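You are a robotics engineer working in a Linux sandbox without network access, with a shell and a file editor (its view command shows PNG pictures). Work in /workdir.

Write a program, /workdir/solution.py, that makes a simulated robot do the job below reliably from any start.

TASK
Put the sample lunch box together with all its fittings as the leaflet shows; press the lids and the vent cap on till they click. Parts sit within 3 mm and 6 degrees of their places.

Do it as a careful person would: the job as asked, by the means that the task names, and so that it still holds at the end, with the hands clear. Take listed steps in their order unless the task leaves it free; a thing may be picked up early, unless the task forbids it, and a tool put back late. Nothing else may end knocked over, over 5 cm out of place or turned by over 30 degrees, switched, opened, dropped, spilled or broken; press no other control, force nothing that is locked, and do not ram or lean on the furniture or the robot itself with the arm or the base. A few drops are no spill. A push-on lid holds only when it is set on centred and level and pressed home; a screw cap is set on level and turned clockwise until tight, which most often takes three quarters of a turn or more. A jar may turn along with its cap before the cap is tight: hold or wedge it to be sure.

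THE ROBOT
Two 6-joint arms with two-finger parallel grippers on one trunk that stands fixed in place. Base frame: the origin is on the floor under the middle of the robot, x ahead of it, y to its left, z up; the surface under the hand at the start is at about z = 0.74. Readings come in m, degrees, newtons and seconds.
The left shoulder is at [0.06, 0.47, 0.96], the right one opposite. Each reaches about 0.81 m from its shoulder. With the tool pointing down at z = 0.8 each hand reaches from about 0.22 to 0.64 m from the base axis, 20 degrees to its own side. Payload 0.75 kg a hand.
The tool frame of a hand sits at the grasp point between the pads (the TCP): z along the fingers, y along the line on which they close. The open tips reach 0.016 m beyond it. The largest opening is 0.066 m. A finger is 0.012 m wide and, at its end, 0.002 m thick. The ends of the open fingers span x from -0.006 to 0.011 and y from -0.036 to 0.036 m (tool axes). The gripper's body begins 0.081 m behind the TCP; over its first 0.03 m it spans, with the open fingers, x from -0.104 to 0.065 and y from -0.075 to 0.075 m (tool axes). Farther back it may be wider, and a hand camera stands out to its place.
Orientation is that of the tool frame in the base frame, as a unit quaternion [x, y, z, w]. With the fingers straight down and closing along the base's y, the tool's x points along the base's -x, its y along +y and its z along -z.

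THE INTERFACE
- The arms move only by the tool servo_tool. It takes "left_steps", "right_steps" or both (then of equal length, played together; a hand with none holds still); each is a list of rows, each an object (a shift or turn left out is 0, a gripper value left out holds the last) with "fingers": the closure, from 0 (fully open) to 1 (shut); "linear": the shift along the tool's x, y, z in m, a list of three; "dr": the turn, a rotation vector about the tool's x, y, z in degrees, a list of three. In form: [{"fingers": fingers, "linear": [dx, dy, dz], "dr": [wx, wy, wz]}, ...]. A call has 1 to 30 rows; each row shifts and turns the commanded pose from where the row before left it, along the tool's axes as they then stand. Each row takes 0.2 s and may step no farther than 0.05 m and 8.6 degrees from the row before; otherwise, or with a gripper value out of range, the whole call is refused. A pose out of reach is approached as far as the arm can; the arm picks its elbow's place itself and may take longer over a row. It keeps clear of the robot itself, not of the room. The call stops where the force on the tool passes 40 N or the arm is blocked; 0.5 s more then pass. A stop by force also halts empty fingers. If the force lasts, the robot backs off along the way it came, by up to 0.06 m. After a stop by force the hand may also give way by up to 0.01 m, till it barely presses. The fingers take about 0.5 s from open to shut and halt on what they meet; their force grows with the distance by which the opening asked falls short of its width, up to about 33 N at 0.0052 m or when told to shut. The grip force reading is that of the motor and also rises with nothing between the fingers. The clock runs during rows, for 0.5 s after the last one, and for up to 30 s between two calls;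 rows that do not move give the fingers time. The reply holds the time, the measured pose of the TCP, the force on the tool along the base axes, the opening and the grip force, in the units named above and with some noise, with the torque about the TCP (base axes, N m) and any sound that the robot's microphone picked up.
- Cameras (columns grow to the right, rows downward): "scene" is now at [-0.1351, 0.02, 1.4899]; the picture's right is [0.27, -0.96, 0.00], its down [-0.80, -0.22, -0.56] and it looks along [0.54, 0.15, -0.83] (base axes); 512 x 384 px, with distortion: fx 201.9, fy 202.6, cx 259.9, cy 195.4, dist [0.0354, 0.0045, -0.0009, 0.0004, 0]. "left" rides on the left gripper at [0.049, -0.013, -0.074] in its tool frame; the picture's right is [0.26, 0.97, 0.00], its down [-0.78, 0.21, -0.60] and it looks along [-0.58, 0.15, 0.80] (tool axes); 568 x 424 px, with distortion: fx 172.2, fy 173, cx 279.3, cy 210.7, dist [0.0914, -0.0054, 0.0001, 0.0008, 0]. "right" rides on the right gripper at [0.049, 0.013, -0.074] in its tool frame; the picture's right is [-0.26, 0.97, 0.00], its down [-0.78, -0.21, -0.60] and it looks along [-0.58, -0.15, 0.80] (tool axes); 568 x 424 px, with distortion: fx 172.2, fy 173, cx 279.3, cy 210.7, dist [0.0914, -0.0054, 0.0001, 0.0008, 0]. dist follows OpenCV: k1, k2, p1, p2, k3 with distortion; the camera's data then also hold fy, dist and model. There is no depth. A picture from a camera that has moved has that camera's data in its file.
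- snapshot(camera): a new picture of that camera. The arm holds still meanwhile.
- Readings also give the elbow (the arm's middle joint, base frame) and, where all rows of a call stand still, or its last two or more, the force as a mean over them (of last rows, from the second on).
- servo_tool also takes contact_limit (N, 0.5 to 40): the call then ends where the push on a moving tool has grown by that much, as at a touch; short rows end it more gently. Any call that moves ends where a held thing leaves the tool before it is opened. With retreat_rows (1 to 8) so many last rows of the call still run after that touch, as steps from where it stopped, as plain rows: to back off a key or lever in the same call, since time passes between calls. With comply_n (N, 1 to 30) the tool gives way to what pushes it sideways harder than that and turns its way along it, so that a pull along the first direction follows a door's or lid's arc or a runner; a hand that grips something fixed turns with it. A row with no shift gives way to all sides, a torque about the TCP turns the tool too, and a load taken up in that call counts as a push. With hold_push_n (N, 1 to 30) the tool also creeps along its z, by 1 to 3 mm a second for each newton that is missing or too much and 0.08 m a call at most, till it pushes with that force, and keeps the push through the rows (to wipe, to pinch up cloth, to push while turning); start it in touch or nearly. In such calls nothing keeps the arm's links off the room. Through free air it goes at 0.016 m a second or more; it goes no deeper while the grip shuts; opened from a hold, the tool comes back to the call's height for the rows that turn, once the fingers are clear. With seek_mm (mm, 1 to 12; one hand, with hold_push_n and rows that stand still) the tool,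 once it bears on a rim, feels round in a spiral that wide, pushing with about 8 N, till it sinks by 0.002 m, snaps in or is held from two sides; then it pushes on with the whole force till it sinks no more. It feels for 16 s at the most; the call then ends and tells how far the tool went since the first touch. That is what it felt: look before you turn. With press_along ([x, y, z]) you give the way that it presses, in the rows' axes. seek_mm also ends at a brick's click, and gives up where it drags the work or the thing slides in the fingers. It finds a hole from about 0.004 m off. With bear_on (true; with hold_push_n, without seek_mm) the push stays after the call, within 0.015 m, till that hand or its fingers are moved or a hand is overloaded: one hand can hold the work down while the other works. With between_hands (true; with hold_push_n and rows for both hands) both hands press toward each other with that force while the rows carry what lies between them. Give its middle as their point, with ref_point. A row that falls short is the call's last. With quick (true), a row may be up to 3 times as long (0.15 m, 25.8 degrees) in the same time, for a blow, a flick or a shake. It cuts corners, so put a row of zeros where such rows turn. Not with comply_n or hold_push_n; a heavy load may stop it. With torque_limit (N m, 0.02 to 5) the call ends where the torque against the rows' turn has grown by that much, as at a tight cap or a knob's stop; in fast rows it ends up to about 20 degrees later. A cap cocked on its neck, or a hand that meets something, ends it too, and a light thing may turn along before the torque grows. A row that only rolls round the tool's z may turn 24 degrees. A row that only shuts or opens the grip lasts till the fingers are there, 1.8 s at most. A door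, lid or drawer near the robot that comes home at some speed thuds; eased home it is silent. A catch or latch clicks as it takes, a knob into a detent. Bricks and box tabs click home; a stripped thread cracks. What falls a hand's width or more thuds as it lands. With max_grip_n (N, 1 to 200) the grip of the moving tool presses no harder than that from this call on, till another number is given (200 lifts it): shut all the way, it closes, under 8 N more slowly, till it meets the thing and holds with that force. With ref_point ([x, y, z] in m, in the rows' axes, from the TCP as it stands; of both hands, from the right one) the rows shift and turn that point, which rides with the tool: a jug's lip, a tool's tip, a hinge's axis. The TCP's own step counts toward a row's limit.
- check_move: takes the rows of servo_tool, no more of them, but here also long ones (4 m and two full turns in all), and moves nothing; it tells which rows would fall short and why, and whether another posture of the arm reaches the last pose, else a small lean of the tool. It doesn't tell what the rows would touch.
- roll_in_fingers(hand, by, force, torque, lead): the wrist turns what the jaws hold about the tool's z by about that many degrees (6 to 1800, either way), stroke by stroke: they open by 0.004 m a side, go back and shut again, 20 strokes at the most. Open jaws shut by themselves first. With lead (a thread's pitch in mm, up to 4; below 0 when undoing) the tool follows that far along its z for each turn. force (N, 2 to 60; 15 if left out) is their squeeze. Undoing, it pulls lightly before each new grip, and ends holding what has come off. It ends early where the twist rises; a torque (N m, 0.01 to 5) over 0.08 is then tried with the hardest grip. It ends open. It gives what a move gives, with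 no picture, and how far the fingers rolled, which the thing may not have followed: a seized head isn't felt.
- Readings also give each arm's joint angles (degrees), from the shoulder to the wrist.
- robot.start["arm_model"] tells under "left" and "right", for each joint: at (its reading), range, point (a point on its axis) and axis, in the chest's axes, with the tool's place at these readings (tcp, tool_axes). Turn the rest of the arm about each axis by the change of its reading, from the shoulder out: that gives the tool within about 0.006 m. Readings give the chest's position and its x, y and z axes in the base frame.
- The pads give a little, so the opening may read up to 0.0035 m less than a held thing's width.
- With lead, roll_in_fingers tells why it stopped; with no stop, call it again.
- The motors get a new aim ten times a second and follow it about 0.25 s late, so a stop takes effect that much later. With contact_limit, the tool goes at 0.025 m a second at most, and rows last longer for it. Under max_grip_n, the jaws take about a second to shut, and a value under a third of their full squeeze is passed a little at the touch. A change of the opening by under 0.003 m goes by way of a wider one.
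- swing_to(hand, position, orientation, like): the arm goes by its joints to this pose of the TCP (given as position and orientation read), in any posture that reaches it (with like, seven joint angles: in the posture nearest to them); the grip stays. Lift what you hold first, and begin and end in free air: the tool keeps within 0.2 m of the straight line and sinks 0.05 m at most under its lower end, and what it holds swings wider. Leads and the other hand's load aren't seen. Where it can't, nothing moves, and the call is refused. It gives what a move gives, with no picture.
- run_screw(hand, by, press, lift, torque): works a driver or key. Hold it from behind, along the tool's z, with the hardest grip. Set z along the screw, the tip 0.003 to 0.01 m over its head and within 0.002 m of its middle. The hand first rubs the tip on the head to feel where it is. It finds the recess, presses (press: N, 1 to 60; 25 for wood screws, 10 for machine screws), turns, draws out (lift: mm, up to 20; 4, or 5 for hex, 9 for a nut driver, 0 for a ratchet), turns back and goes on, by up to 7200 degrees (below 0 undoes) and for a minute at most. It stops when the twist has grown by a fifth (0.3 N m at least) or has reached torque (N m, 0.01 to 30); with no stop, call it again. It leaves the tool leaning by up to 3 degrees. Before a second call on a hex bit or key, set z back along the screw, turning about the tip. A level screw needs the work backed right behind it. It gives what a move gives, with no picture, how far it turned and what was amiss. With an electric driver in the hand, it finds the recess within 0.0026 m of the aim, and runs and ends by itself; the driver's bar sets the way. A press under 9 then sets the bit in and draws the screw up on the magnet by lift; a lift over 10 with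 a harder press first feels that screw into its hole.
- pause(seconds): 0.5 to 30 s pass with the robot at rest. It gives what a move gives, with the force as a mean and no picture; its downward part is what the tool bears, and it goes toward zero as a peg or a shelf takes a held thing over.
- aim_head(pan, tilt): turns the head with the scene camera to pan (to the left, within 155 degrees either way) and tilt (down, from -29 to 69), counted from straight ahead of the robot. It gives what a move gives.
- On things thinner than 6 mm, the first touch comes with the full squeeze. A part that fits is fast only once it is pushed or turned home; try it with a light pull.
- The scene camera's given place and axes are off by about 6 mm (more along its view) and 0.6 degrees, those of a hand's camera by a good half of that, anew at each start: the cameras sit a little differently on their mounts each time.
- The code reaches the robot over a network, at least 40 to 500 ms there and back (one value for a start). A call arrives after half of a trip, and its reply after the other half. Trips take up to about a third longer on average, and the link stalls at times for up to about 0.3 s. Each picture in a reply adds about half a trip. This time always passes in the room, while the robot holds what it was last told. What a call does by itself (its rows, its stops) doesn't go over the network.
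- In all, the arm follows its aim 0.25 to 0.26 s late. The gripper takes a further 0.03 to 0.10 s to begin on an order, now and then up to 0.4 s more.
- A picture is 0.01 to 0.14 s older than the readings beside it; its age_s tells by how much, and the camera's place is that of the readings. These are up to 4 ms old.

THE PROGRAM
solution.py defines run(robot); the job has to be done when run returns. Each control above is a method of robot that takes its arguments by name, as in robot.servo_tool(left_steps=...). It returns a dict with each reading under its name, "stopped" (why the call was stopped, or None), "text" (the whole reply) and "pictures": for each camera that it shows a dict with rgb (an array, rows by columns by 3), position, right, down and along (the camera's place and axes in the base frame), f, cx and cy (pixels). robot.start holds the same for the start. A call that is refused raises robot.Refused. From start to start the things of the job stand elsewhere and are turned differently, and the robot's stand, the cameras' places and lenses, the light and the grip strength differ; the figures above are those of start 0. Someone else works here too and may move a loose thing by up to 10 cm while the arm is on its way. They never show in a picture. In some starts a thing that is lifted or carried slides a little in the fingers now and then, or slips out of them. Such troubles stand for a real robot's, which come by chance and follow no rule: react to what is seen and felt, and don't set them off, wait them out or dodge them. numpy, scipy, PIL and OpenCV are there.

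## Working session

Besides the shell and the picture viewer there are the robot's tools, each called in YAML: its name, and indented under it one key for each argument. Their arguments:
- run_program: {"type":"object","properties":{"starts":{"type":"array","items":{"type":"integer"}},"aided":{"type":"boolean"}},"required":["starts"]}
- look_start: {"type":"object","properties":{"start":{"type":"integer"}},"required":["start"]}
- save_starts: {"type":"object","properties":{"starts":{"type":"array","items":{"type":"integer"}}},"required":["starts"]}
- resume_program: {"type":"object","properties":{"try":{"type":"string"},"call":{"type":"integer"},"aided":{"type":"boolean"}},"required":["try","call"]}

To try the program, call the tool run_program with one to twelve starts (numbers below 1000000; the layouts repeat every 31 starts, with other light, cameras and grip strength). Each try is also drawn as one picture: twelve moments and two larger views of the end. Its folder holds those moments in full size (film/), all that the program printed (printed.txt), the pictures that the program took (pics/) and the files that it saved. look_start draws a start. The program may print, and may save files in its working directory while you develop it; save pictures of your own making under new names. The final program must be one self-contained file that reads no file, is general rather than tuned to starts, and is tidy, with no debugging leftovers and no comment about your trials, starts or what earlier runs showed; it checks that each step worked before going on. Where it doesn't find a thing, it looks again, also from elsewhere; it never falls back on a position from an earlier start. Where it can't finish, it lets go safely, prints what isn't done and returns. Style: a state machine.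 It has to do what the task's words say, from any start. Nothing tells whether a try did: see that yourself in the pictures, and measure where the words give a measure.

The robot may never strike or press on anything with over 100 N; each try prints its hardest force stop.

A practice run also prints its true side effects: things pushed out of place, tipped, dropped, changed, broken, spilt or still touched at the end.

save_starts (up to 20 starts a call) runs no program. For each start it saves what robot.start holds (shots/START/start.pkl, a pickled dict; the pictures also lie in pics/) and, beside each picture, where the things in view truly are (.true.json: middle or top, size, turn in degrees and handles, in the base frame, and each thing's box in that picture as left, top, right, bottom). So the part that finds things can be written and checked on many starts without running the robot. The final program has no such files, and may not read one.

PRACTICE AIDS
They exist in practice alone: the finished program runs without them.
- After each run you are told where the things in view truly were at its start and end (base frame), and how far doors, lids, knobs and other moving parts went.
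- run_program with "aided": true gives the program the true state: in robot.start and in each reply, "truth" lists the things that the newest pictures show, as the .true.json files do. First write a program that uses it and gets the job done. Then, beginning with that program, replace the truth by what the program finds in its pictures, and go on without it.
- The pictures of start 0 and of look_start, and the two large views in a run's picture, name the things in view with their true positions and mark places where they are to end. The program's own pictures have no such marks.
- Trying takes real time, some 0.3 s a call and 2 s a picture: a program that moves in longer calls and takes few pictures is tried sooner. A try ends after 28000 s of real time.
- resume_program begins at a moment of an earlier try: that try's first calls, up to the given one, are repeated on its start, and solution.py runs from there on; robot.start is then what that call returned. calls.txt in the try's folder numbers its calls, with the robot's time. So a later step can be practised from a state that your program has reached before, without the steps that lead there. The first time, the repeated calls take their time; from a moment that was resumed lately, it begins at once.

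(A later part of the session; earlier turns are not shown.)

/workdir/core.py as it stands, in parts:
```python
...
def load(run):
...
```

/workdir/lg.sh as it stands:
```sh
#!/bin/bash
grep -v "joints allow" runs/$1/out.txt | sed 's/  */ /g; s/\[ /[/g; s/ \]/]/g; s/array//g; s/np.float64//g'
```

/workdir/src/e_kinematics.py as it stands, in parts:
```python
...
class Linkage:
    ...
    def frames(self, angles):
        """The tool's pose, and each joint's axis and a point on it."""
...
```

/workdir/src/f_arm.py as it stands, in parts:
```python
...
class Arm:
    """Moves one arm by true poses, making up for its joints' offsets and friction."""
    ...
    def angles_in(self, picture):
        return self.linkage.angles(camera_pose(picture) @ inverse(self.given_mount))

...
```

```bash
cd /workdir && cat src/k_finding.py src/h_calibration.py src/b_shapes.py
```

```text
# ---------------------------------------------------------------- finding things

def table_tint(views):
    """The commonest colour on the middle of the table, in the camera's own values."""
    grid = np.stack(np.meshgrid(np.arange(330, 640, 5), np.arange(-260, 330, 5), TABLE), -1).reshape(-1, 3)
    values = []
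    for view in views:
        pixels = view.pixels(grid)
        values += list(sample(cv2.blur(view.rgb, (3, 3)), pixels)[view.shows(pixels)] * view.tint)
    values = np.array(values)
    values = values[values.mean(1) > 0.75 * np.percentile(values.mean(1), 80)]
    tint = max(values[::len(values) // 60], key=lambda value: (angle_between(values, value) < 1.2).sum())
    for _ in range(2):
        tint = np.median(values[angle_between(values, tint) < 1.5], axis=0)
    return tint


class Finder:
    """Finds things by their colour and footprint in views that are laid onto the table."""

    CELL = 2.0
    GRID = np.stack(np.meshgrid(np.arange(130, 830, CELL), np.arange(-480, 600, CELL), TABLE, indexing="ij"), -1)[:, :, 0]
    Sighting = namedtuple("Sighting", "merit thing pose")

    def __init__(self, bench, views, centre=np.zeros(3), radius=np.inf):
        self.bench, self.views, self.likeness = bench, views, {}
        self.region = (norm((self.GRID - centre)[..., :2], axis=-1) < radius) & (self.GRID[..., 0] > bench.front)
        if bench.rack.placed:
            self.region &= bench.rack.shape.gap(carry(inverse(bench.rack.pose), self.GRID + 8 * Z)) > 4

    def bare_table(self):
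        """The cells in which some view shows the table's top."""
        bare = np.zeros(self.GRID.shape[:2], bool)
        for view in self.views:
            pixels = view.pixels(self.GRID)
            rgb = sample(cv2.blur(view.rgb, (3, 3)), pixels)
            bare |= view.shows(pixels) & (angle_between(rgb, np.ones(3)) < 2) & (rgb.mean(-1) > 0.5)
        return bare

    def layer(self, colour, height):
        """How much of a colour the views show at a height above each cell, apart from known things."""
        total, count = np.zeros((2, *self.GRID.shape[:2]), np.float32)
        for view in self.views:
            if (view, colour) not in self.likeness:
                self.likeness[view, colour] = view.likeness(colour)
            image = self.likeness[view, colour]
            for thing in self.bench.known():
                if thing.shape.colour == colour:
                    image = image * (1 - view.silhouette(thing.shape, thing.pose, 1))
            pixels = view.pixels(self.GRID + height * Z)
            weight = view.shows(pixels) * unit(view.pose[:3, 3] - self.GRID)[..., 2] ** 3
            total, count = total + weight * sample(image, pixels), count + weight
        return (total / (count + 0.05)).astype(np.float32)

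    def stencil(self, shape, pose):
        """Weights that sum to 1 inside a footprint and to -1 in a band around it."""
        half = int((shape.radius + 16) / self.CELL)
        inside = np.zeros((4 * (2 * half + 1),) * 2, np.uint8)
        for solid in shape.solids:
            corners = 4 * (carry(pose, solid.corners)[:, 1::-1] / self.CELL + half) + 2
            cv2.fillConvexPoly(inside, cv2.convexHull(corners.astype(np.int32)), 1)
        away = cv2.distanceTransform(1 - inside, cv2.DIST_L2, 3) * self.CELL / 4
        band = (away > 1.5) & (away < 8)
        weights = (inside / inside.sum() - band / band.sum()).astype(np.float32)
        return 16 * cv2.resize(weights, None, fx=0.25, fy=0.25, interpolation=cv2.INTER_AREA)

    def candidates(self, thing, lie, count):
        """The places that best match the footprint of a thing that lies in one way."""
        height = max(thing.shape.solids, key=lambda solid: solid.hull.volume).corners @ lie[2, :3] + lie[2, 3]
        layer = self.layer(thing.shape.colour, height.max())
        yaws = [0] if thing.round and abs(lie[2, 2]) > 0.9 else np.arange(0, 180, 4)
        scores = np.array([cv2.filter2D(layer, -1, self.stencil(thing.shape, spin(Z, yaw) @ lie)) for yaw in yaws])
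        best = scores.max(0) * self.region
        for _ in range(count):
            cell = np.unravel_index(best.argmax(), best.shape)
            if best[cell] > 0.12:
                yield best[cell], on_table(*self.GRID[cell][:2], yaws[scores[(slice(None), *cell)].argmax()])
            best[norm(self.GRID - self.GRID[cell], axis=-1) < max(0.6 * thing.shape.radius, 25)] = 0

    def confirm(self, thing, pose):
        """Fits a thing in the views that show it best: their mean support and the pose."""
        matchers = [self.bench.matcher(view, thing) for view in self.views]
        counts = [len(matcher.visible(pose)[0]) for matcher in matchers]
        frame = adjoint(inverse(pose) @ shift(*carry(pose, thing.shape.middle)))
        unevenness = (2.5, 3, 3) if thing.plate else (0.6, 0.3, 0.3)
        covariance, supports = frame @ spread(2.5, 2.5, *unevenness, 2.5) @ frame.T, []
        for index in np.argsort(counts)[:-4:-1]:
            if counts[index] >= max(10, 0.5 * max(counts)):
                fit = matchers[index].fit(pose, covariance)
                pose, covariance = fit.pose, fit.covariance + frame @ spread(0.8, 0.8, 0.2, 0.1, 0.1, 0.3) @ frame.T
                supports.append(fit.support)
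        return np.mean(supports or [0]), pose

    def sightings(self, thing):
        places = [(score, place, lie) for lie in thing.lies for score, place in self.candidates(thing, lie, 4)]
        for score, place, lie in places:
            if score > (0.25 if thing.round else 0.45) * max(place[0] for place in places):
                for turned in TWOFOLD[:1 + (len(thing.turns) == 1 or abs(lie[2, 2]) < 0.5)]:
                    support, pose = self.confirm(thing, place @ turned @ lie)
                    if support > 0.3:
                        yield self.Sighting(support + score - 0.15 * (lie[2, 2] < 1 and not thing.plate), thing, pose)

    def find(self, things):
        """Gives each of the things the best place that no other of them explains better."""
        for thing in things:
            thing.carrier = thing.local = None
        found = [sighting for thing in things for sighting in self.sightings(thing)]
        for merit, thing, pose in sorted(found, key=lambda sighting: -sighting.merit):
            middle = carry(pose, thing.shape.middle)
            if thing.local is None and merit > 0.75 and not any(
                    other.shape.colour == thing.shape.colour and norm((other.middle - middle)[:2]) < 22
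                    for other in things if other.local is not None):
                thing.pose = pose
        return found

    def roughly(self, thing):
        """About where a large thing stands, from views whose cameras' poses are still in doubt."""
        fits = [Matcher(view, thing.shape).fit(place, spread(14, 14, 5, 2.5, 2.5, 4), 3, 0.55)
                for _, place in self.candidates(thing, SAME, 3) for view in self.views]
        best = max(fits, key=lambda fit: (fit.support - 0.35) * fit.count, default=None)
        if best is None:
            raise Trouble(f"the {thing.name} is not to be seen")
        return on_table(*best.pose[:2, 3], heading(best.pose[:3, 0]) % 180 - 180)

    def take_stock(self):
        """Finds the parts and their neighbours, and how far the free table reaches."""
        bench, bare = self.bench, self.bare_table()
        widths = (bare & self.region).sum(1)
        bench.front = self.GRID[np.argmax(widths > 0.4 * widths.max()), 0, 0] - 5
        self.region &= self.GRID[..., 0] > bench.front
        self.find([bench.holder, bench.rack])
        self.find(bench.parts)
        bench.bare = bare | (Room([(thing.shape, thing.pose) for thing in bench.known()]).heights(self.GRID)[..., -1] > 0)
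        bench.back = max(carry(thing.pose, thing.shape.corners)[:, 0].max() for thing in bench.known()) + 15

    def relocate(self, thing):
        """Finds one thing anew; False, with its pose as before, if it isn't in the views."""
        before = thing.carrier, thing.local
        self.find([thing])
        if thing.local is None:
            thing.carrier, thing.local = before
            return False
        return True


def rib_ripple(view, pose, heights):
    """How much the shade changes across the ribs of a grooved divider, were it at this pose."""
    across, up = np.meshgrid(np.arange(-14, 14.1, 0.5), np.linspace(*heights, 8))
    pixels = view.pixels(carry(pose, np.stack([across, np.full_like(up, 4), up], -1)))
    if not view.shows(pixels).all() or unit(carry(inverse(pose), view.pose[:3, 3]))[1] < 0.25:
        return 0.0
    shade = np.log(sample(view.rgb, pixels).mean((0, 2)) + 0.05)
    return abs(gaussian_filter1d(shade, 1) - gaussian_filter1d(shade, 8, mode="nearest"))[6:-6].mean()


def read_ribs(divider, views):
    """Turns the grooved divider's pose so that its ribs are where the views show them, if they do."""
    poses = [divider.pose @ flip for flip in FLIPS]
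    top, middle, bottom = np.array([[max(rib_ripple(view, pose, zone) for view in views) for pose in poses]
                                    for zone in ((26, 31), (15, 21), (4, 9))])
    best = np.argmax(middle + top - bottom)
    if min(top[best], middle[best]) < 0.045:
        return False
    divider.pose = poses[best]
    return True


# ---------------------------------------------------------------- calibration

class Calibration:
    """A Kalman filter for the arms' joint offsets and camera mounts, and for the box's place."""

    def __init__(self, arms, box):
        self.arms, self.box, self.first_pose = arms, box, box.pose
        joints, mount, flange = (1.2, 0.7, 0.7, 3.0, 1.0, 2.8), (2.6, 2.6, 4.2, 0.35, 0.35, 0.35), (0.7, 0.7, 0.7)
        self.covariance = spread(*2 * (joints + mount + flange), 20, 20, 5)
        self.state = np.zeros(len(self.covariance))
        self.apply(self.state)

    def apply(self, state):
        for arm, own in zip(self.arms, state[:-3].reshape(2, -1)):
            arm.offsets, arm.mount, arm.flange = own[:6], arm.given_mount @ from_twist(own[6:12]), shift(*own[12:])
        self.box.pose = self.first_pose @ shift(*state[-3:-1]) @ spin(Z, state[-1])

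    def absorb(self, arm, matcher, place, wobble, least):
        """Learns from where a picture shows a shape that the state puts at place(tool)."""
        def seen(state):
            self.apply(state)
            tool = arm.pose_at(arm.angles_in(matcher.view.picture))
            return inverse(tool @ arm.mount) @ place(tool)

        varied = [seen(self.state + 0.01 * step) for step in np.eye(len(self.state))]
        expected = seen(self.state)
        slopes = np.stack([to_twist(inverse(expected) @ pose) / 0.01 for pose in varied], 1)
        doubt = slopes @ self.covariance @ slopes.T + wobble
        guess = matcher.view.pose @ expected
        fit = matcher.fit(guess, doubt, 16)
        if fit.support < 0.57 or fit.count < least:
            return False
        gain = self.covariance @ slopes.T @ np.linalg.inv(doubt)
        self.state = self.state + gain @ to_twist(inverse(guess) @ fit.pose)
        self.covariance = self.covariance - gain @ (doubt - fit.covariance) @ gain.T
        self.apply(self.state)
        return True

    def learn_fingers(self, arm, picture, opening):
        matcher = Matcher(View(picture, arm.view_of(picture, opening).pose, arm.tint), fingers_shape(opening))
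        return self.absorb(arm, matcher, lambda tool: tool, spread(0.1, 0.1, 0.15, 0.1, 0.1, 0.1), 60)

    def learn_box(self, arm, picture, opening):
        matcher = Matcher(arm.view_of(picture, opening), self.box.shape)
        return self.absorb(arm, matcher, lambda tool: self.box.pose, spread(0.3, 0.3, 0.3, 0.15, 0.15, 0.1), 220)


# ---------------------------------------------------------------- shapes

class Solid:
    """A convex piece of a thing."""

    def __init__(self, corners):
        self.corners = np.array(corners, float)
        self.hull = ConvexHull(self.corners)
        planes = np.unique(self.hull.equations.round(6), axis=0)
        self.normals, self.offsets = planes[:, :3], planes[:, 3]

    def gap(self, points):
        """How far points lie outside (below zero: inside)."""
        return (points @ self.normals.T + self.offsets).max(-1)

    def crossing(self, eye, points):
        """Where the rays from the eye enter and leave, with 1 at the points."""
        slope = (points - eye) @ self.normals.T
        slope[abs(slope) < 1e-9] = 1e-9
        at = -(self.normals @ eye + self.offsets + 0.1) / slope
        return np.where(slope < 0, at, 0).max(1), np.where(slope > 0, at, np.inf).min(1)

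    def edges(self, pitch):
        """Samples along the edges: point, tangent and the normals of both faces."""
        rows, planes = [], self.hull.equations[:, :3]
        for face, others in enumerate(self.hull.neighbors):
            for corner, other in enumerate(others):
                if other > face and planes[face] @ planes[other] < 0.9999:
                    a, b = self.corners[np.delete(self.hull.simplices[face], corner)]
                    rows.append(edge(a, b, planes[face], planes[other], pitch))
        return np.concatenate(rows)


def edge(a, b, first, second, pitch):
    a, b = np.array(a, float), np.array(b, float)
    count = max(1, round(norm(b - a) / pitch))
    return np.array([[a + (b - a) * (i + 0.5) / count, unit(b - a), first, second] for i in range(count)])


def ring(centre, radius, count, level=Z, side=1):
    """Samples of a level circular edge whose wall faces outward (side 1) or inward (-1)."""
    radials = [turn(Z * 360 * i / count) @ X for i in range(count)]
    return np.array([[centre + radius * out, np.cross(Z, out), level, side * out] for out in radials])


def block(xs, ys, zs):
    return Solid(list(itertools.product(xs, ys, zs)))


def loft(*sections):
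    """A solid along x through the given (x, half width, bottom, top) sections."""
    return Solid([(x, y, z) for x, half, *heights in sections for y in (-half, half) for z in heights])


def drum(*levels, sides=32, middle=0.0, stretch=1.0):
    """A solid of revolution through the given (radius, height) levels."""
    angles = np.arange(sides) * 2 * np.pi / sides
    return Solid([(middle + stretch * r * np.cos(a), r * np.sin(a), z) for r, z in levels for a in angles])


COLOUR_EDGE, BRIGHT_EDGE, DARK_EDGE, PALE_EDGE = range(4)
Outline = namedtuple("Outline", "points tangents inward kinds")


class Shape:
    """A thing's solids and the edges by which it is recognised."""

    def __init__(self, colour, solids, edges=None, marks=(), grazing=0.2):
        self.colour, self.solids, self.grazing = colour, solids, grazing
        self.edges = np.concatenate([*(edges or [self.open_edges()]), *marks])
        self.corners = np.concatenate([solid.corners for solid in solids])
        self.middle = (self.corners.min(0) + self.corners.max(0)) / 2
        self.radius = norm(self.corners - self.middle, axis=1).max()

    def open_edges(self):
        """The edges of the solids, without those where one solid joins another."""
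        edges = np.concatenate([solid.edges(2.0) for solid in self.solids])
        for one, other in ((2, 3), (3, 2)):
            a, b = edges[:, one], edges[:, other]
            along_face = unit(a * (a * b).sum(1, keepdims=True) - b)
            edges = edges[self.gap(edges[:, 0] + 0.3 * a + 0.1 * along_face) > 0]
        return edges

    def gap(self, points):
        return np.min([solid.gap(points) for solid in self.solids], axis=0)

    def cover(self, eye, points):
        """Which points this shape hides from the eye, and which it stands behind."""
        front, back = np.zeros((2, len(points)), bool)
        for solid in self.solids:
            enter, leave = solid.crossing(eye, points)
            front |= (enter < leave) & (enter < 1)
            back |= (enter < leave) & (enter >= 1)
        return front, back

    def outline(self, eye, up):
        """The edges that show from the eye, each with the kind of contrast to expect."""
        points, tangents, first, second = self.edges.transpose(1, 0, 2)
        sight = unit(eye - points)
        facing_first, facing_second = (first * sight).sum(1), (second * sight).sum(1)
        border = (facing_first > 0) != (facing_second > 0)
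        crease = (np.minimum(facing_first, facing_second) > self.grazing) & (abs((first - second) @ up) > 0.6)
        swap = np.where(border, facing_second > 0, second @ up > first @ up)[:, None]
        face, other = np.where(swap, second, first), np.where(swap, first, second)
        inward = np.where(border[:, None], -unit(face + other), unit(face * (face * other).sum(1, keepdims=True) - other))
        keep = np.flatnonzero(border | crease)
        hidden, backed = self.cover(eye, points[keep])
        lit, outer = (face @ up > 0.7)[keep], border[keep] & ~backed
        if self.colour == "black":
            kinds, usable = np.full(len(keep), DARK_EDGE), outer
        else:
            kinds = np.where(outer, PALE_EDGE if self.colour == "white" else COLOUR_EDGE, BRIGHT_EDGE)
            usable = lit | outer
        usable = usable & ~hidden
        keep = keep[usable]
        return Outline(points[keep], tangents[keep], inward[keep], kinds[usable])
```

```bash
cd /workdir && cat src/d_vision.py; cat exp/common.py exp/log.py sub.py
```

```text
# ---------------------------------------------------------------- pictures

# Colours as shares of the table top's red, green and blue, which takes out a camera's cast.
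COLOURS = {name: np.array(value, np.float32) for name, value in {
    "table": (1.0, 1.0, 1.0), "white": (1.28, 1.34, 1.44), "wood": (0.88, 0.73, 0.60),
    "green": (0.75, 0.97, 0.94), "orange": (1.25, 0.68, 0.29), "purple": (0.70, 0.54, 1.02),
    "yellow": (1.0, 0.89, 0.38), "pink": (1.22, 0.75, 0.96), "blue": (0.54, 0.88, 1.35),
    "red": (1.04, 0.26, 0.25), "black": (0.25, 0.26, 0.28)}.items()}

RAIL_ROWS = 32
Fit = namedtuple("Fit", "pose support count covariance")


def sample(image, pixels, method=cv2.INTER_LINEAR):
    """The image's values at an array of (column, row) places."""
    grid = np.asarray(pixels, np.float32)
    flat = grid.reshape(-1, grid.shape[-2], 2)
    values = cv2.remap(image, flat[..., 0], flat[..., 1], method, borderMode=cv2.BORDER_REPLICATE)
    return values.reshape(grid.shape[:-1] + image.shape[2:])


def off_colour(rgb, colour):
    """What is left of pixels when every shade of one colour is taken out."""
    colour = unit(colour).astype(np.float32)
    return norm(rgb - (rgb @ colour)[..., None] * colour, axis=-1)


def camera_pose(picture):
    left, _, right = np.linalg.svd(np.array([picture["right"], picture["down"], picture["along"]], float).T)
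    return pose_of(left @ right, 1000 * np.array(picture["position"]))


class View:
    """One picture with its lens, its camera's pose and what stands in its way."""

    def __init__(self, picture, pose, tint, blinds=()):
        self.picture, self.pose, self.tint = picture, pose, tint
        self.focal = np.array([picture["f"], picture.get("fy", picture["f"])])
        self.centre = np.array([picture["cx"], picture["cy"]]) - 0.5
        self.distortion = np.array(picture.get("dist", np.zeros(5)), float)
        self.rgb = (np.asarray(picture["rgb"]) / tint).astype(np.float32)
        self.size = np.array(self.rgb.shape[1::-1])
        self.masked = np.zeros(self.rgb.shape[:2], np.uint8)
        self.masked[-RAIL_ROWS:] = 1
        for shape, place in blinds:
            self.masked |= self.silhouette(shape, place, 3)

    def likeness(self, name):
        """How much each pixel looks like a colour, from 0 to 1."""
        rgb = cv2.GaussianBlur(self.rgb, (0, 0), 0.7) + 0.02
        hue, wanted = unit(rgb) - unit(np.ones(3)), unit(COLOURS[name]) - unit(np.ones(3))
        depth = hue @ wanted / (wanted @ wanted)
        stray = norm(hue - depth[..., None] * wanted, axis=-1) / (0.3 * norm(wanted) * depth.clip(0.7) + 0.012)
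        likeness = np.clip((depth - 0.3) / 0.4, 0, 1) * np.exp(-stray ** 2)
        if name in ("white", "wood"):
            likeness *= np.clip((1.9 - depth) / 0.5, 0, 1)
        if name == "white":
            likeness *= np.clip((rgb[..., 2] - 0.7) / 0.4, 0, 1)
        return likeness.astype(np.float32)

    def project(self, points):
        """The pixels of points given in the camera's frame."""
        flat = np.clip(points[..., :2] / np.maximum(points[..., 2:], 1e-3), -2.2, 2.2)
        x, y = flat[..., 0], flat[..., 1]
        k1, k2, p1, p2, _ = self.distortion
        r2 = x * x + y * y
        gain = 1 + r2 * (k1 + k2 * r2) + 2 * (p1 * y + p2 * x)
        return np.stack([x * gain + p2 * r2, y * gain + p1 * r2], -1) * self.focal + self.centre

    def pixels(self, points):
        return self.project(carry(inverse(self.pose), points))

    def rays(self, pixels):
        lens = np.array([[self.focal[0], 0, self.centre[0]], [0, self.focal[1], self.centre[1]], [0, 0, 1]])
        pixels = np.asarray(pixels, float).reshape(-1, 1, 2)
        flat = cv2.undistortPointsIter(pixels, lens, self.distortion, None, None, (3, 30, 1e-6))[:, 0]
        return np.c_[flat, np.ones(len(flat))] @ self.pose[:3, :3].T

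    def on_level(self, pixels, height):
        rays, eye = self.rays(pixels), self.pose[:3, 3]
        return eye + rays * ((height - eye[2]) / np.minimum(rays[:, 2], -1e-3))[:, None]

    def shows(self, pixels):
        inside = ((pixels > 3) & (pixels < self.size - 4)).all(-1)
        whole = np.clip(pixels, 0, self.size - 1).round().astype(int)
        return inside & (self.masked[whole[..., 1], whole[..., 0]] == 0)

    def silhouette(self, shape, pose, grow=0):
        mask = np.zeros_like(self.masked)
        for solid in shape.solids:
            points = carry(inverse(self.pose) @ pose, solid.corners)
            flat = (points[:, :2] / np.maximum(points[:, 2:], 3)).astype(np.float32)
            rim = cv2.convexHull(flat)[:, 0]
            rim = np.concatenate(np.linspace(rim, np.roll(rim, -1, 0), 8, endpoint=False, axis=1))
            cv2.fillPoly(mask, [self.project(np.c_[rim, np.ones(len(rim))]).round().astype(np.int32)], 1)
        return cv2.dilate(mask, np.ones((2 * grow + 1,) * 2, np.uint8)) if grow else mask


class Matcher:
    """Fits a shape's pose to the edges in one view."""

    def __init__(self, view, shape, others=()):
        self.view, self.shape = view, shape
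        self.others = others
        self.colour = COLOURS[shape.colour]

    def visible(self, pose):
        """The outline's points that show, with their pixels, outward normals and kinds."""
        view, eye = self.view, self.view.pose[:3, 3]
        outline = self.shape.outline(carry(inverse(pose), eye), pose[2, :3])
        points = carry(pose, outline.points)
        pixels = view.pixels(points)
        along = view.pixels(points + 0.1 * outline.tangents @ pose[:3, :3].T) - pixels
        inward = view.pixels(points + 0.1 * outline.inward @ pose[:3, :3].T) - pixels
        normals = unit(along[:, ::-1] * (1, -1))
        normals *= -np.sign((normals * inward).sum(1, keepdims=True))
        keep = view.shows(pixels)
        for shape, place in self.others:
            back = inverse(place)
            for reach in (-1.5, 1.5):
                beside = points[keep] + reach * outline.inward[keep] @ pose[:3, :3].T
                hidden, backed = shape.cover(carry(back, eye), carry(back, beside))
                alike = shape.colour == self.shape.colour and outline.kinds[keep] != BRIGHT_EDGE
                keep[keep] = ~(hidden | backed & alike)
        keep = np.flatnonzero(keep)
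        cells = np.c_[pixels[keep] // 2.5, normals[keep].round()]
        keep = keep[np.unique(cells, axis=0, return_index=True)[1]]
        return outline.points[keep], pixels[keep], normals[keep], outline.kinds[keep]

    def edge_offsets(self, pixels, normals, kinds, reach):
        """How far along each normal the picture's edge lies, and how clear it is (0 to 1)."""
        steps = np.arange(-reach - 2, reach + 2.1, 0.5)
        sideways = normals[:, ::-1] * (1, -1)
        line = pixels[:, None] + steps[:, None] * normals[:, None]
        profile = np.mean([sample(self.view.rgb, line + k * sideways[:, None], cv2.INTER_CUBIC)
                           for k in (-1.5, -0.5, 0.5, 1.5)], axis=0)
        slope = 2 * gaussian_filter1d(profile, 1.3, axis=1, order=1)
        foreign = 2 * gaussian_filter1d(off_colour(profile, self.colour), 1.5, axis=1, order=1)
        vivid = off_colour(np.ones(3, np.float32), self.colour)
        darkening = -slope.mean(2)
        warming = gaussian_filter1d(slope[..., 0] - 0.89 * slope[..., 2], 1.5, axis=1)
        pale = np.max([darkening / 0.07, norm(slope, axis=2) / 0.17, np.tanh(warming / 0.022)], axis=0)
        fading = -slope @ unit(self.colour - self.colour.mean())
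        coloured = np.maximum(foreign / (0.02 + 0.1 * vivid), 0.6 * np.tanh(fading / (0.02 + 0.1 * vivid)))
        response = np.choose(kinds[:, None], [coloured, darkening / 0.07, -darkening / 0.1, pale])
        peaks = np.zeros_like(response)
        middle = response[:, 1:-1]
        peaks[:, 1:-1] = np.where((middle >= response[:, :-2]) & (middle > response[:, 2:]), middle.clip(0), 0)
        peaks *= abs(steps) <= reach
        best = (peaks * np.exp(-(steps / reach) ** 2)).argmax(1).clip(1, len(steps) - 2)
        rows = np.arange(len(pixels))
        before, at, after = (response[rows, best + k] for k in (-1, 0, 1))
        offsets = steps[best] + 0.5 * np.clip(0.5 * (before - after) / (before - 2 * at + after - 1e-9), -1, 1)
        return offsets, np.clip(1.5 * peaks[rows, best] - 0.3, 0, 1)

    def jacobian(self, pose, points, normals):
        seen = inverse(self.view.pose) @ pose
        base = self.view.project(carry(seen, points))
        moved = [self.view.project(carry(seen @ from_twist(0.01 * step), points)) for step in np.eye(6)]
        return np.stack([((pixels - base) * normals).sum(1) / 0.01 for pixels in moved], 1)

    def search(self, guess, covariance, tries=4):
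        """Likely poses within the covariance, by a random search from coarse to fine."""
        points, pixels, normals, kinds = self.visible(guess)
        if len(points) < 8:
            return []
        jacobian = self.jacobian(guess, points, normals)
        doubt = np.sqrt(np.median(((jacobian @ covariance) * jacobian).sum(1)))
        random = np.random.default_rng(0)
        chosen = random.permutation(len(points))[:140]
        low = np.maximum(pixels.min(0) - 4 * doubt - 10, 0).astype(int)
        high = np.minimum(pixels.max(0) + 4 * doubt + 10, self.view.size).astype(int)
        points, normals, kinds = points[chosen], normals[chosen], kinds[chosen]
        window = np.s_[low[1]:high[1], low[0]:high[0]]
        rgb = cv2.GaussianBlur(self.view.rgb[window], (0, 0), 0.7)
        vivid = off_colour(unit(np.ones(3)), self.colour)
        foreign = np.minimum(off_colour(rgb, self.colour) / (norm(rgb, axis=2) + 0.05) / max(vivid, 0.1), 1)
        layers = np.dstack([foreign, 2.5 * np.log(rgb.mean(2) + 0.2)]).astype(np.float32)
        clear = 1.0 - self.view.masked[window].astype(np.float32)
        seen, root = inverse(self.view.pose) @ guess, np.linalg.cholesky(covariance)
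        draws = random.normal(size=(1200, 6)) * 1.2
        for blur in np.geomspace(np.clip(0.6 * doubt, 1.2, 7), 0.9, 5):
            weight = cv2.GaussianBlur(clear, (0, 0), blur)[..., None] + 1e-3
            soft = cv2.GaussianBlur(layers * clear[..., None], (0, 0), blur) / weight
            slopes = np.stack([cv2.Sobel(soft, -1, 1, 0), cv2.Sobel(soft, -1, 0, 1)], -1) * (np.hypot(blur, 1) / 8)
            slopes *= clear[..., None, None] / (norm(slopes, axis=-1, keepdims=True) + 0.12)
            slopes[[0, -1]] = slopes[:, [0, -1]] = 0
            twists = draws @ root.T
            turned = points @ Rotation.from_rotvec(twists[:, 3:], degrees=True).as_matrix().transpose(0, 2, 1)
            spots = self.view.project(carry(seen, turned + twists[:, None, :3])).round().astype(int)
            spots = np.clip(spots - low, 0, high - low - 1)
            hue, light = (slopes[spots[..., 1], spots[..., 0]] * normals[:, None]).sum(-1).transpose(2, 0, 1)
            rise = np.choose(kinds, [hue, -light, light, np.max([0.8 * hue, -light, 0.5 * light], axis=0)])
            best = draws[np.argsort(0.003 * (draws ** 2).sum(1) - rise.clip(-0.1).mean(1))[:30]]
            draws = np.r_[best, best[random.integers(0, 30, 450)]
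                          + random.multivariate_normal(np.zeros(6), 0.4 * np.cov(best.T), 450)]
        return [guess @ from_twist(root @ draw) for draw in best[:5 * tries:5]]

    def refine(self, pose, guess, covariance, reaches=(3.5, 2.5, 1.5)):
        """The pose near `pose` that best suits both the edges and the guess."""
        stiffness = np.linalg.inv(covariance)
        for reach in reaches:
            points, pixels, normals, kinds = self.visible(pose)
            if len(points) < 8:
                return Fit(guess, 0.0, 0, covariance)
            offsets, clearness = self.edge_offsets(pixels, normals, kinds, reach)
            jacobian, strayed = self.jacobian(pose, points, normals), to_twist(inverse(guess) @ pose)
            trust = clearness * np.where(kinds == BRIGHT_EDGE, 0.6, 1) / (0.3 + 0.003 * len(points))
            step = np.zeros(6)
            for scale in np.geomspace(reach, max(0.2 * reach, 0.45), 6):
                weights = trust / (1 + ((offsets - jacobian @ step) / scale) ** 2) ** 2
                information = jacobian.T @ (jacobian * weights[:, None]) + stiffness
                step = np.linalg.solve(information, jacobian.T @ (weights * offsets) - stiffness @ strayed)
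            pose = pose @ from_twist(step)
        agreement = np.minimum(2 * clearness, 1) * np.exp(-0.5 * ((offsets - jacobian @ step) / 0.7) ** 2)
        return Fit(pose, agreement.mean(), len(points), np.linalg.inv(information))

    def fit(self, guess, covariance, tries=1, enough=0.66):
        """The best fit within the covariance; further tries begin elsewhere in it, till the support is enough."""
        stiffness, fits = np.linalg.inv(covariance), []

        def merit(fit):
            strayed = to_twist(inverse(guess) @ fit.pose)
            return fit.support * min(2 * fit.count / (fits[0].count + 1), 1) - 0.004 * strayed @ stiffness @ strayed

        twists = np.random.default_rng(0).multivariate_normal(np.zeros(6), 1.5 * covariance, tries)
        for index, twist in enumerate(twists):
            start, width = (guess @ from_twist(twist), 0.4) if index else (guess, 1)
            fits += [self.refine(pose, guess, covariance) for pose in [start] + self.search(start, width * covariance, 2)]
            if max(map(merit, fits)) > enough:
                break
        return max(fits, key=merit)

np.set_printoptions(precision=1,suppress=True,linewidth=170)
import pickle,types,time,traceback
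NAMES={'orange pot':'orange sauce pot','purple pot':'purple sauce pot','spoon':'thick spoon','fork':'thick fork','box lid':'lunch box lid','box':'sample lunch box','numeral rack':'numeral holder'}
LOG=[]; G=types.SimpleNamespace(t=0,out=None,tag='',truth={},fresh={},reply=None)
def P(*a):
    if G.out is None: G.out=open('out.txt','w')
    print('%.0f'%G.t,*[('%.2f'%x if isinstance(x,float) else x) for x in a],file=G.out,flush=True)
class Rec:
    def __init__(s,robot):
        s.r=robot; s.start=robot.start; s.Refused=robot.Refused; G.truth={t['name']:t for t in robot.start.get('truth',[])}
    def __getattr__(s,n):
        def f(**k):
            r=getattr(s.r,n)(**k); G.t=r.get('time',G.t)
            if n=='snapshot': G.fresh={t['name']:t for t in r.get('truth',[])}; G.truth={**G.truth,**G.fresh}
            else:
                G.reply=r
                for l in r['text'].split('\n'):
                    if 'short by' in l or not l.startswith(('time','left','right','chest','head','stops so far')): P('   TEXT',l[:260])
            return r
        return f
def TT(n): t=G.truth[NAMES.get(n,n)]; return on_table(1000*t['centre'][0],1000*t['centre'][1],t['yaw'])
def wrapm(cls,name):
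    def deco(f):
        old=getattr(cls,name); setattr(cls,name,lambda *a,**k:f(old,*a,**k))
    return deco
@wrapm(Arm,'look')
def _(old,a):
    v=old(a); pic=dict(v.picture); pic['rgb']=cv2.imencode('.png',np.asarray(pic['rgb'],np.uint8))[1]
    LOG.append(dict(h=a.side,tag=G.tag,t=G.t,pic=pic,opening=a.opening,truth=G.truth,fresh=list(G.fresh),fits=[])); return v
@wrapm(Matcher,'fit')
def _(old,m,g,c,*r):
    G.fit=old(m,g,c,*r); G.guess=g; G.cov=c; return G.fit
@wrapm(Bench,'fit')
def _(old,b,v,t,d):
    poses={x.name:x.pose for x in b.known()}; f=old(b,v,t,d); tr=G.fresh.get(NAMES.get(t.name,t.name))
    LOG[-1]['fits'].append(dict(name=t.name,guess=G.guess,cov=G.cov,pose=f.pose,support=f.support,poses=poses))
    dm=carry(f.pose,t.shape.middle)-carry(G.guess,t.shape.middle)
    P('  fit#%d'%(len(LOG)-1),t.name,{Hands.SLID:'loose',Hands.GRIPPED:'tight'}.get(d,''),float(f.support),f.count,'d',np.r_[dm,turn_vector(f.pose[:3,:3]@G.guess[:3,:3].T)],*(['err',carry(f.pose,t.shape.middle)-1000*np.array(tr['centre']),'tilt',tr['tilt']] if tr else []))
    return f
@wrapm(Arm,'line')
def _(old,a,*g,**k):
    z=a.pose[2,3]; old(a,*g,**k); P('    line dz %.0f miss'%(g[-1][2,3]-z),carry(a.pose,TIP)-carry(g[-1],TIP),'w %.1f'%a.opening)
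@wrapm(Arm,'grip')
def _(old,a,w):
    old(a,w); P('    grip',float(w),'->',a.opening,G.reply[a.side+'_grip_force'])
def save(robot,arms):
    st=dict(robot.start); st['pictures']={k:{**p,'rgb':None} for k,p in st.get('pictures',{}).items()}
    pickle.dump(dict(log=LOG,start=st,cal={a.side:(a.offsets,a.mount,a.tint,a.flange) for a in arms}),open('log.pkl','wb'))
def rel(n):
    t=G.truth[NAMES.get(n,n)]; b=TT('box'); return carry(inverse(b),1000*np.array(t['centre'])),wrap(t['yaw']-heading(b[:3,0])),t['tilt'],1000*np.array(t['foot_top_z'])-740

for _s in State:
    if _s is State.END: continue
    def _mk(name):
        @wrapm(Job,name)
        def _(old,j):
            G.tag=name; P(name.upper(),*([j.part.name] if j.part and name in('plan','search') else []),*(['!!',j.trouble] if name=='recover' else []))
            try: r=old(j)
            except Trouble:
                if name=='check': result(j)
                raise
            if name=='plan': P('  route',j.route.way.name,j.arm.side,float(j.route.cost),'open',j.route.hold.opening,'at',carry(j.route.hold.pose,TIP),'tilt',float(angle_between((j.part.pose@j.route.hold.pose)[:3,2],-Z)),*([j.route.spot[:2,3]] if j.route.spot is not None else []))
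            if name=='calibrate':
                for a in j.arms: P('  cal',a.side,a.offsets,a.flange[:3,3])
                for t in j.bench.things:
                    tr=G.truth.get(NAMES.get(t.name,t.name))
                    if not t.placed: P('  !! MISSING',t.name)
                    elif tr and (norm(t.middle-1000*np.array(tr['centre']))>10 or t is j.bench.box): P('  off',t.name,t.middle-1000*np.array(tr['centre']),float(wrap(heading(t.pose[:3,0])-tr['yaw'])))
            if name=='check': result(j)
            return r
    _mk(_s.name.lower())
def result(j):
    if G.truth: P('RESULT',j.part.name,j.part.fitted,'tries',j.tries,*rel(j.part.name))
@wrapm(Arm,'push')
def _(old,a,f):
    z=a.pose[:3,3]; old(a,f); P('    push',f,a.pose[:3,3]-z,a.clicks)
@wrapm(Finder,'find')
def _(old,f,things):
    r=old(f,things)
    if len(things)==1:
        t=things[0]; tr=G.truth.get(NAMES.get(t.name,t.name))
        P('  find#%d'%(len(LOG)-1),t.name,np.array(sorted([100*s.merit for s in r])[::-1][:4]).round(),*(['err',t.middle-1000*np.array(tr['centre']),'up',t.pose[2,:3],'tilt',tr['tilt']] if tr and t.placed else []))
    return r
def run(robot):
    robot=Rec(robot); j=Job(robot); t0=time.process_time()
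    try: j.run()
    except Exception: P(traceback.format_exc()); print('CRASH')
    P('cpu',time.process_time()-t0)
    save(robot,j.arms)
def sub(p,a,b,n=1):
    p=p if '/' in p else __import__('glob').glob(f'/workdir/src/{p}_*.py')[0]
    s=open(p).read(); assert a in s,(p,a); open(p,'w').write(s.replace(a,b,n))
def cut(p,a,b,new):
    p=p if '/' in p else __import__('glob').glob(f'/workdir/src/{p}_*.py')[0]
    s=open(p).read(); i=s.index(a); j=s.index(b,i+1) if b else len(s); open(p,'w').write(s[:i]+new+s[j:])
```

```bash
cd /workdir && ls runs | tail -8; ./lg.sh 021_start1 | awk '$1>215 && $1<470' | cut -c1-200 | head -90
```

```text
020_start0
020_start1
020_start10
020_start6
021_start0
021_start1
021_start10
021_start6
216 find#25 grooved divider [149. 148. 128. 125.] err [1.3 -1.3 -0.] up [-0. -1. 0.] tilt 90
216 PLAN grooved divider
216 route HAND_OVER right 62.50 open 45 at [40. 0. 17.5] tilt 1.52
216 APPROACH
234 fit#26 grooved divider 0.96 128 d [0.3 1. 0.9 2.5 -0.1 0.3] err [1.7 -0.3 0.9] tilt 90
234 PICK
236 line dz -52 miss [-1.5 -1.2 -0.4] w 66.0
236 fit#27 grooved divider 0.89 150 d [0. 0.2 -0.1 -0.3 0.3 -0.] err [1.7 -0.1 0.7] tilt 90
238 grip 45.00 -> 45.00 0.10
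240 line dz -18 miss [-1.9 -2. -1.4] w 45.0
242 grip 0.00 -> 33.80 24.10
244 line dz 70 miss [0.5 -2.2 -1.2] w 33.8
244 fit#28 grooved divider loose 0.77 130 d [0.4 2.1 0.2 -0.2 -0.1 -0.5] err [1.8 1.1 0.1] tilt 90
244 fit#28 grooved divider tight 0.73 130 d [0.3 0.9 0.4 0.2 -0. -0.5] err [1.8 -0.1 0.3] tilt 90
244 HAND_OVER
251 fit#29 grooved divider loose 0.88 108 d [0.4 0.1 0.8 -0.1 0.4 -0.] err [2.8 -1.2 0.6] tilt 82
251 fit#29 grooved divider tight 0.88 108 d [0.4 0.1 0.7 -0.1 0.4 -0.] err [2.8 -1.2 0.5] tilt 82
257 fit#30 grooved divider 0.82 175 d [0.5 0.2 0.9 -1. 0.3 -0.2] err [3.4 -1. 1.4] tilt 82
270 fit#31 grooved divider loose 0.82 112 d [3.8 1.2 -2.9 -0.7 -1.3 -1.3] err [6.9 1.3 -2.7] tilt 46
270 fit#31 grooved divider tight 0.80 110 d [1.5 -0.9 -0.5 0.2 0.5 -0.] err [4.6 -0.7 -0.3] tilt 46
275 fit#32 grooved divider 0.90 114 d [-1.4 0.6 0. 2.7 -0.9 -0.2] err [2.1 -0.1 -0.2] tilt 46
282 TEXT stopped in row 29 (left hand): the force on the tool passed its limit at 49 N (the readings are from after the stop) (hand on the other arm); the commanded pose is now the measured one
282 RECOVER !! the left arm was halted
283 TEXT left hand out of reach, approached as far as the arm can: row 2 (row 2: joint 2 at its end (1 is at the shoulder); short by 0.02 m and 7.0 degrees)
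283 RECOVER !! the left arm was halted
284 TEXT stopped in row 3 (left hand): the force on the tool passed its limit at 40 N (the readings are from after the stop) (hand on the other arm); the commanded pose is now the measured one
284 RECOVER !! the left arm was halted
286 line dz -35 miss [-4.5 8.5 48.3] w 36.7
286 LAY_DOWN
303 fit#33 grooved divider loose 0.23 128 d [-0.3 2.3 2.7 8.7 -1.4 1.9] err [11.5 21.8 -21.8] tilt 102
303 fit#33 grooved divider tight 0.13 127 d [-0. 0.3 0.2 -0. -0. 0.] err [11.8 19.7 -24.3] tilt 102
310 line dz -226 miss [40.7 51. 79.5] w 33.8
312 TEXT heard: thud
312 grip 45.00 -> 44.70 0.10
315 line dz 70 miss [17.6 1.6 99.8] w 44.7
315 CHOOSE
315 INSPECT
331 find#35 grooved divider []
331 RECOVER !! the grooved divider is not where it was
331 CHOOSE
331 SEARCH grooved divider
343 find#37 grooved divider [76. 68. 61. 61.] err [-83.5 -46.1 11.1] up [-0. 0.2 1.] tilt 83
343 CHOOSE
343 INSPECT
368 find#39 grooved divider [74. 70. 70. 68.]
368 RECOVER !! the grooved divider is not where it was
368 CHOOSE
368 SEARCH grooved divider
393 find#41 grooved divider [147. 144. 129. 114.] err [1.1 0.2 -4.2] up [-0.1 -1. 0.] tilt 83
393 CHOOSE
393 INSPECT
420 find#43 grooved divider [147. 142. 118. 100.] err [1.3 -0.4 -4.8] up [0.1 -1. -0.1] tilt 83
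420 PLAN grooved divider
420 route RELAY left 92.57 open 45 at [28. 2.8 17.5] tilt 10.24 [348.8 -0.2]
420 APPROACH
433 fit#44 grooved divider 0.90 169 d [0.6 0.5 0.5 -0.3 0.4 -0.1] err [1.9 -0.7 0.6] tilt 83
433 PICK
435 line dz -47 miss [-2.2 2.8 -0.5] w 65.8
435 fit#45 grooved divider 0.85 197 d [0. -0.1 -0.3 -0.6 0.5 0.1] err [1.9 -0.9 0.3] tilt 83
436 grip 45.00 -> 44.70 0.10
438 line dz -19 miss [-1.8 1.2 -1.5] w 44.7
441 grip 0.00 -> 33.80 23.80
443 line dz 70 miss [-0.5 0.6 -1.2] w 33.8
443 fit#46 grooved divider loose 0.77 180 d [0.8 -0.5 -0.2 -0.2 0.1 0.2] err [2.5 -0.5 0.4] tilt 84
443 fit#46 grooved divider tight 0.77 182 d [0.8 -0.5 -0.2 -0.1 0.1 0.2] err [2.5 -0.5 0.5] tilt 84
443 LAY_DOWN
451 fit#47 grooved divider loose 0.75 183 d [1.4 1. -0.3 -0.2 0.1 0.2] err [2.4 -0.3 0.3] tilt 92
451 fit#47 grooved divider tight 0.77 182 d [0.8 0.6 -0. -0.2 -0. 0.2] err [1.8 -0.7 0.6] tilt 92
454 line dz -70 miss [0.6 -0.4 2.4] w 33.8
456 grip 45.00 -> 44.70 0.00
458 line dz 70 miss [0.1 -0.3 -2.7] w 44.7
458 CHOOSE
458 INSPECT
```

```bash
cd /workdir && ls runs/021_start1 runs/021_start1/film; grep -n "" runs/021_start1/calls.txt | awk -F: '$1>60 && $1<130' | cut -c1-160 | head -70 | tail -32; cat show.py; cat t.py
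```

```text
runs/021_start1:
calls.txt
film
film.png
log.pkl
out.txt
pics
printed.txt
solution.py

runs/021_start1/film:
00_0s.png
01_50s.png
02_72s.png
03_108s.png
04_214s.png
05_270s.png
06_380s.png
07_487s.png
08_673s.png
09_928s.png
10_1030s.png
11_1157s.png
98:98 233.1 s servo_tool
99:99 234.0 s servo_tool
100:100 234.1 s snapshot
101:101 236.1 s servo_tool
102:102 236.2 s snapshot
103:103 237.5 s servo_tool
104:104 239.6 s servo_tool
105:105 240.4 s servo_tool
106:106 242.0 s servo_tool
107:107 244.1 s servo_tool
108:108 244.2 s snapshot
109:109 249.9 s servo_tool
110:110 250.8 s servo_tool
111:111 250.9 s snapshot
112:112 255.6 s servo_tool
113:113 256.6 s servo_tool
114:114 256.8 s snapshot
115:115 261.7 s servo_tool
116:116 262.6 s servo_tool
117:117 268.9 s servo_tool
118:118 269.7 s servo_tool
119:119 269.9 s snapshot
120:120 273.8 s servo_tool
121:121 274.7 s servo_tool
122:122 274.8 s snapshot
123:123 281.6 s servo_tool
124:124 282.6 s servo_tool
125:125 283.8 s servo_tool
126:126 285.5 s servo_tool
127:127 287.6 s swing_to
128:128 294.3 s servo_tool
129:129 295.2 s servo_tool
# show.py run idx[,idx..] [mm] : fits of the pictures; mm>0 zooms on the first fit
from core import *
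ims=[]
args=sys.argv[1:]; mm=float(args.pop()) if len(args)%2 else 0
for run,ii in zip(args[::2],args[1::2]):
  L=load(run)
  for i in map(int,ii.split(',')):
    e=L[i]; v=vw(e); B=Bench(); S={t.name:t.shape for t in B.things}
    items=[(S[f['name']],f['pose'],[(S[n],p) for n,p in f['poses'].items() if n!=f['name']]) for f in e['fits']]
    im=zoom(v,carry(items[0][1],items[0][0].middle),mm,(420,360),items) if mm and items else draw(v,items,1.25)
    cv2.putText(im,'%s #%d '%(run,i)+' '.join('%s %.2f'%(f['name'][:9],f['support']) for f in e['fits']),(3,12),0,.4,(0,255,0)); ims.append(im)
tile(ims,min(len(ims),4 if mm else 2))
from core import *
import multiprocessing as mp
def one(s):
    st=pickle.load(open(f'shots/{s}/start.pkl','rb')); r=types.SimpleNamespace(start=st); arms=[Arm(r,'left'),Arm(r,'right')]; T=shot_truth(s); B=Bench(); H=Hands(arms,B); t0=time.time()
    def TT(n): t=T[NAMES.get(n,n)]; return on_table(1000*t['centre'][0],1000*t['centre'][1],t['yaw'])
    for t in B.things:
        if t is B.rack: t.pose=on_table(*TT('two numeral')[:2,3]+(80,-28)) if 'two numeral' in T else None
        elif NAMES[t.name] in T: t.pose=TT(t.name)
    g=B.grooved; z=T[g.name]['centre'][2]; g.pose=g.pose@(g.lies[3] if z<.752 else shift(z=5*(z>.76)))
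    if B.parts[1].placed: B.parts[1].pose=B.parts[1].pose@shift(z=5)
    B.back=max(carry(t.pose,t.shape.corners)[:,0].max() for t in B.known())+15; B.bare=(Finder.GRID[...,0]>B.box.pose[0,3]-205)&(abs(Finder.GRID[...,1]-50)<330)
    o=f'{s}: '
    for p in B.parts:
        if p.placed:
            for k in range(3):
                r=Planner(arms,B,p).best()
                if r.way!=Way.DIRECT or r.cost>40 or k: o+=f'{p.name} {r.way and r.way.name[:4]} {r.arm and r.arm.side[0]} {r.cost:.0f}'+(f' {(r.spot-p.pose)[:2,3].round()}' if r.way==Way.DRAG else '')+'; '
                if r.spot is None: break
                p.pose=r.spot
            if r.way==Way.HAND_OVER:
                a=r.arm; b=H.other(a); a.load=p; p.carrier=a; a.opening=r.hold.width
                for flip in (SAME,shift(z=35)@spin(Y,180)):
                    p.local=inverse(r.hold.pose)@flip; R=Reach(b,B.room(),p,p.goal); I=np.flatnonzero(np.isfinite(R.costs))
                    try: pl,i=meeting(a,b,B.room(),np.array([R.hold(i).pose for i in I]),R.costs[I]); o+='r4 %d %d; '%(a.angles_for(pl@inverse(p.local))[3],b.angles_for(pl@R.hold(I[i]).pose)[3])
                    except Trouble: o+='NOMEET; '
                a.load=None
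        p.ride(p.base,p.goal) if p.base.placed else None
    return o+'%.0fs'%(time.time()-t0)
cv2.setNumThreads(1)
with mp.Pool(2) as p:
    for o in p.imap(one,list(map(int,sys.argv[1:])) or range(31)): print(o.replace('grooved divider','gd'))
```

View /workdir/runs/021_start1/film/05_270s.png

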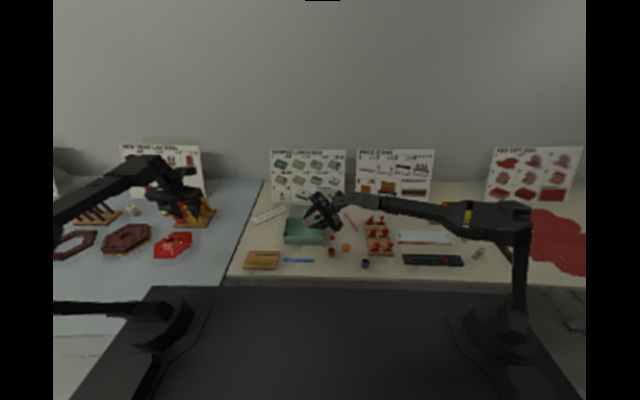

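```bash
cd /workdir && cat core.py | head -40; python3 - <<'E'
from core import *
D=pickle.load(open('runs/021_start1/log.pkl','rb'))
L=load('021_start1')
r=types.SimpleNamespace(start=D['start'])
A={s:Arm(r,s) for s in('left','right')}
for i in range(28,33):
    e=L[i]; a=A[e['h']]; q=a.angles_in(e['pic']); t,ax,pts=a.linkage.frames(q)
    print(i,e['h'],round(e['t']),q.round(),t[:3,3].round(),pts[2].round(),pts[3].round())
print(a.linkage.hand,a.linkage.fore,a.linkage.upper)
E
```

```text
import glob,pickle
for f in sorted(glob.glob('/workdir/src/[a-y]_*.py')): exec(compile(open(f).read(),f,'exec'))
np.set_printoptions(precision=1,suppress=True,linewidth=170)
def camT(p):
    u,_,v=np.linalg.svd(np.array([p['right'],p['down'],p['along']],float).T); return pose_of(u@v,1000*np.array(p['position']))
def truthT(e,name):
    t=[t for t in e['truth'] if t['name']==name]
    return on_table(1000*t[0]['centre'][0],1000*t[0]['centre'][1],t[0]['yaw']) if t else None
def draw(view,items,scale=2,crop=None):
    im=view.rgb[...,::-1]*np.array([.92,1,1.04]); im=np.clip(255*(im/1.55)**0.8,0,255).astype(np.uint8)
    im=cv2.resize(im,None,fx=scale,fy=scale,interpolation=cv2.INTER_CUBIC); allp=[]
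    for it in items:
        pts,px,n,k=Matcher(view,it[0],it[2] if len(it)>2 else ()).visible(it[1]); allp.append(px)
        for u,kk in zip((px+.5)*scale-.5,k): cv2.circle(im,tuple(np.round(u*16).astype(int)),14,[(0,0,255),(255,0,0),(0,255,255),(255,0,255)][kk],-1,cv2.LINE_AA,4)
    if crop:
        px=np.concatenate(allp) if allp else np.zeros((0,2)); c=(px.min(0)+px.max(0))/2*scale if len(px) else view.size*scale/2
        im=cv2.getRectSubPix(im,crop,(float(int(c[0])),float(int(c[1]))))
    return im
def tile(ims,c,f='/workdir/v/a.png'):
    ims=list(ims)
    while len(ims)%c: ims.append(ims[0]*0)
    cv2.imwrite(f,np.vstack([np.hstack(ims[i:i+c]) for i in range(0,len(ims),c)]))
import types,sys,time
def load(run):
    D=pickle.load(open(glob.glob(f'/workdir/runs/{run}/log.pkl')[0],'rb')); r=types.SimpleNamespace(start=D['start']); arms={}
    for h,c in D['cal'].items():
        a=arms[h]=Arm(r,h); a.offsets,a.mount,a.tint=c[:3]
        if len(c)>3: a.flange=c[3]
    for e in D['log']:
        e['arm']=arms.get(e['h'])
        if e['pic']['rgb'].ndim<3: e['pic']['rgb']=cv2.imdecode(e['pic']['rgb'],1)
    return D['log']
def vw(e):
    if 'view' not in e: e['view']=e['arm'].view_of(e['pic'],e['opening'])
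    return e['view']
def tT(e,n):
    t=e['truth'][n]; return on_table(1000*t['centre'][0],1000*t['centre'][1],t['yaw'])
def tone(rgb,gain=1): return np.clip(255*(np.clip(gain*rgb[...,::-1]*np.array([.92,1,1.04]),0,9)/1.55)**0.8,0,255).astype(np.uint8)
def zoom(v,c,mm,size,items=(),xdir=None,gain=1):
    eye=v.pose[:3,3]; z=unit(c-eye)
28 right 244 [ 59.  38.  79.   6.  65. -29.] [296. -34. 829.] [ 177. -272. 1161.] [ 314.  -41. 1028.]
29 right 251 [  31.   47.   84.   88.   96. -124.] [357. -58. 931.] [ 282. -335. 1121.] [ 477. -217.  925.]
30 left 257 [-69.   4. 102.  27.  33. -13.] [ 285.   16. 1039.] [  88.  397. 1255.] [ 191.  126. 1176.]
31 right 270 [54. 25. 80. 38. 36. 60.] [358.  59. 994.] [ 168. -323. 1205.] [ 339.  -90. 1126.]
32 left 275 [-29.  30.  65. -43.  81. -14.] [ 446.   98. 1021.] [ 235.  371. 1190.] [ 496.  225. 1166.]
199.7445869103841 300.04029729354687 [ 59.5  -0.  300. ]
```

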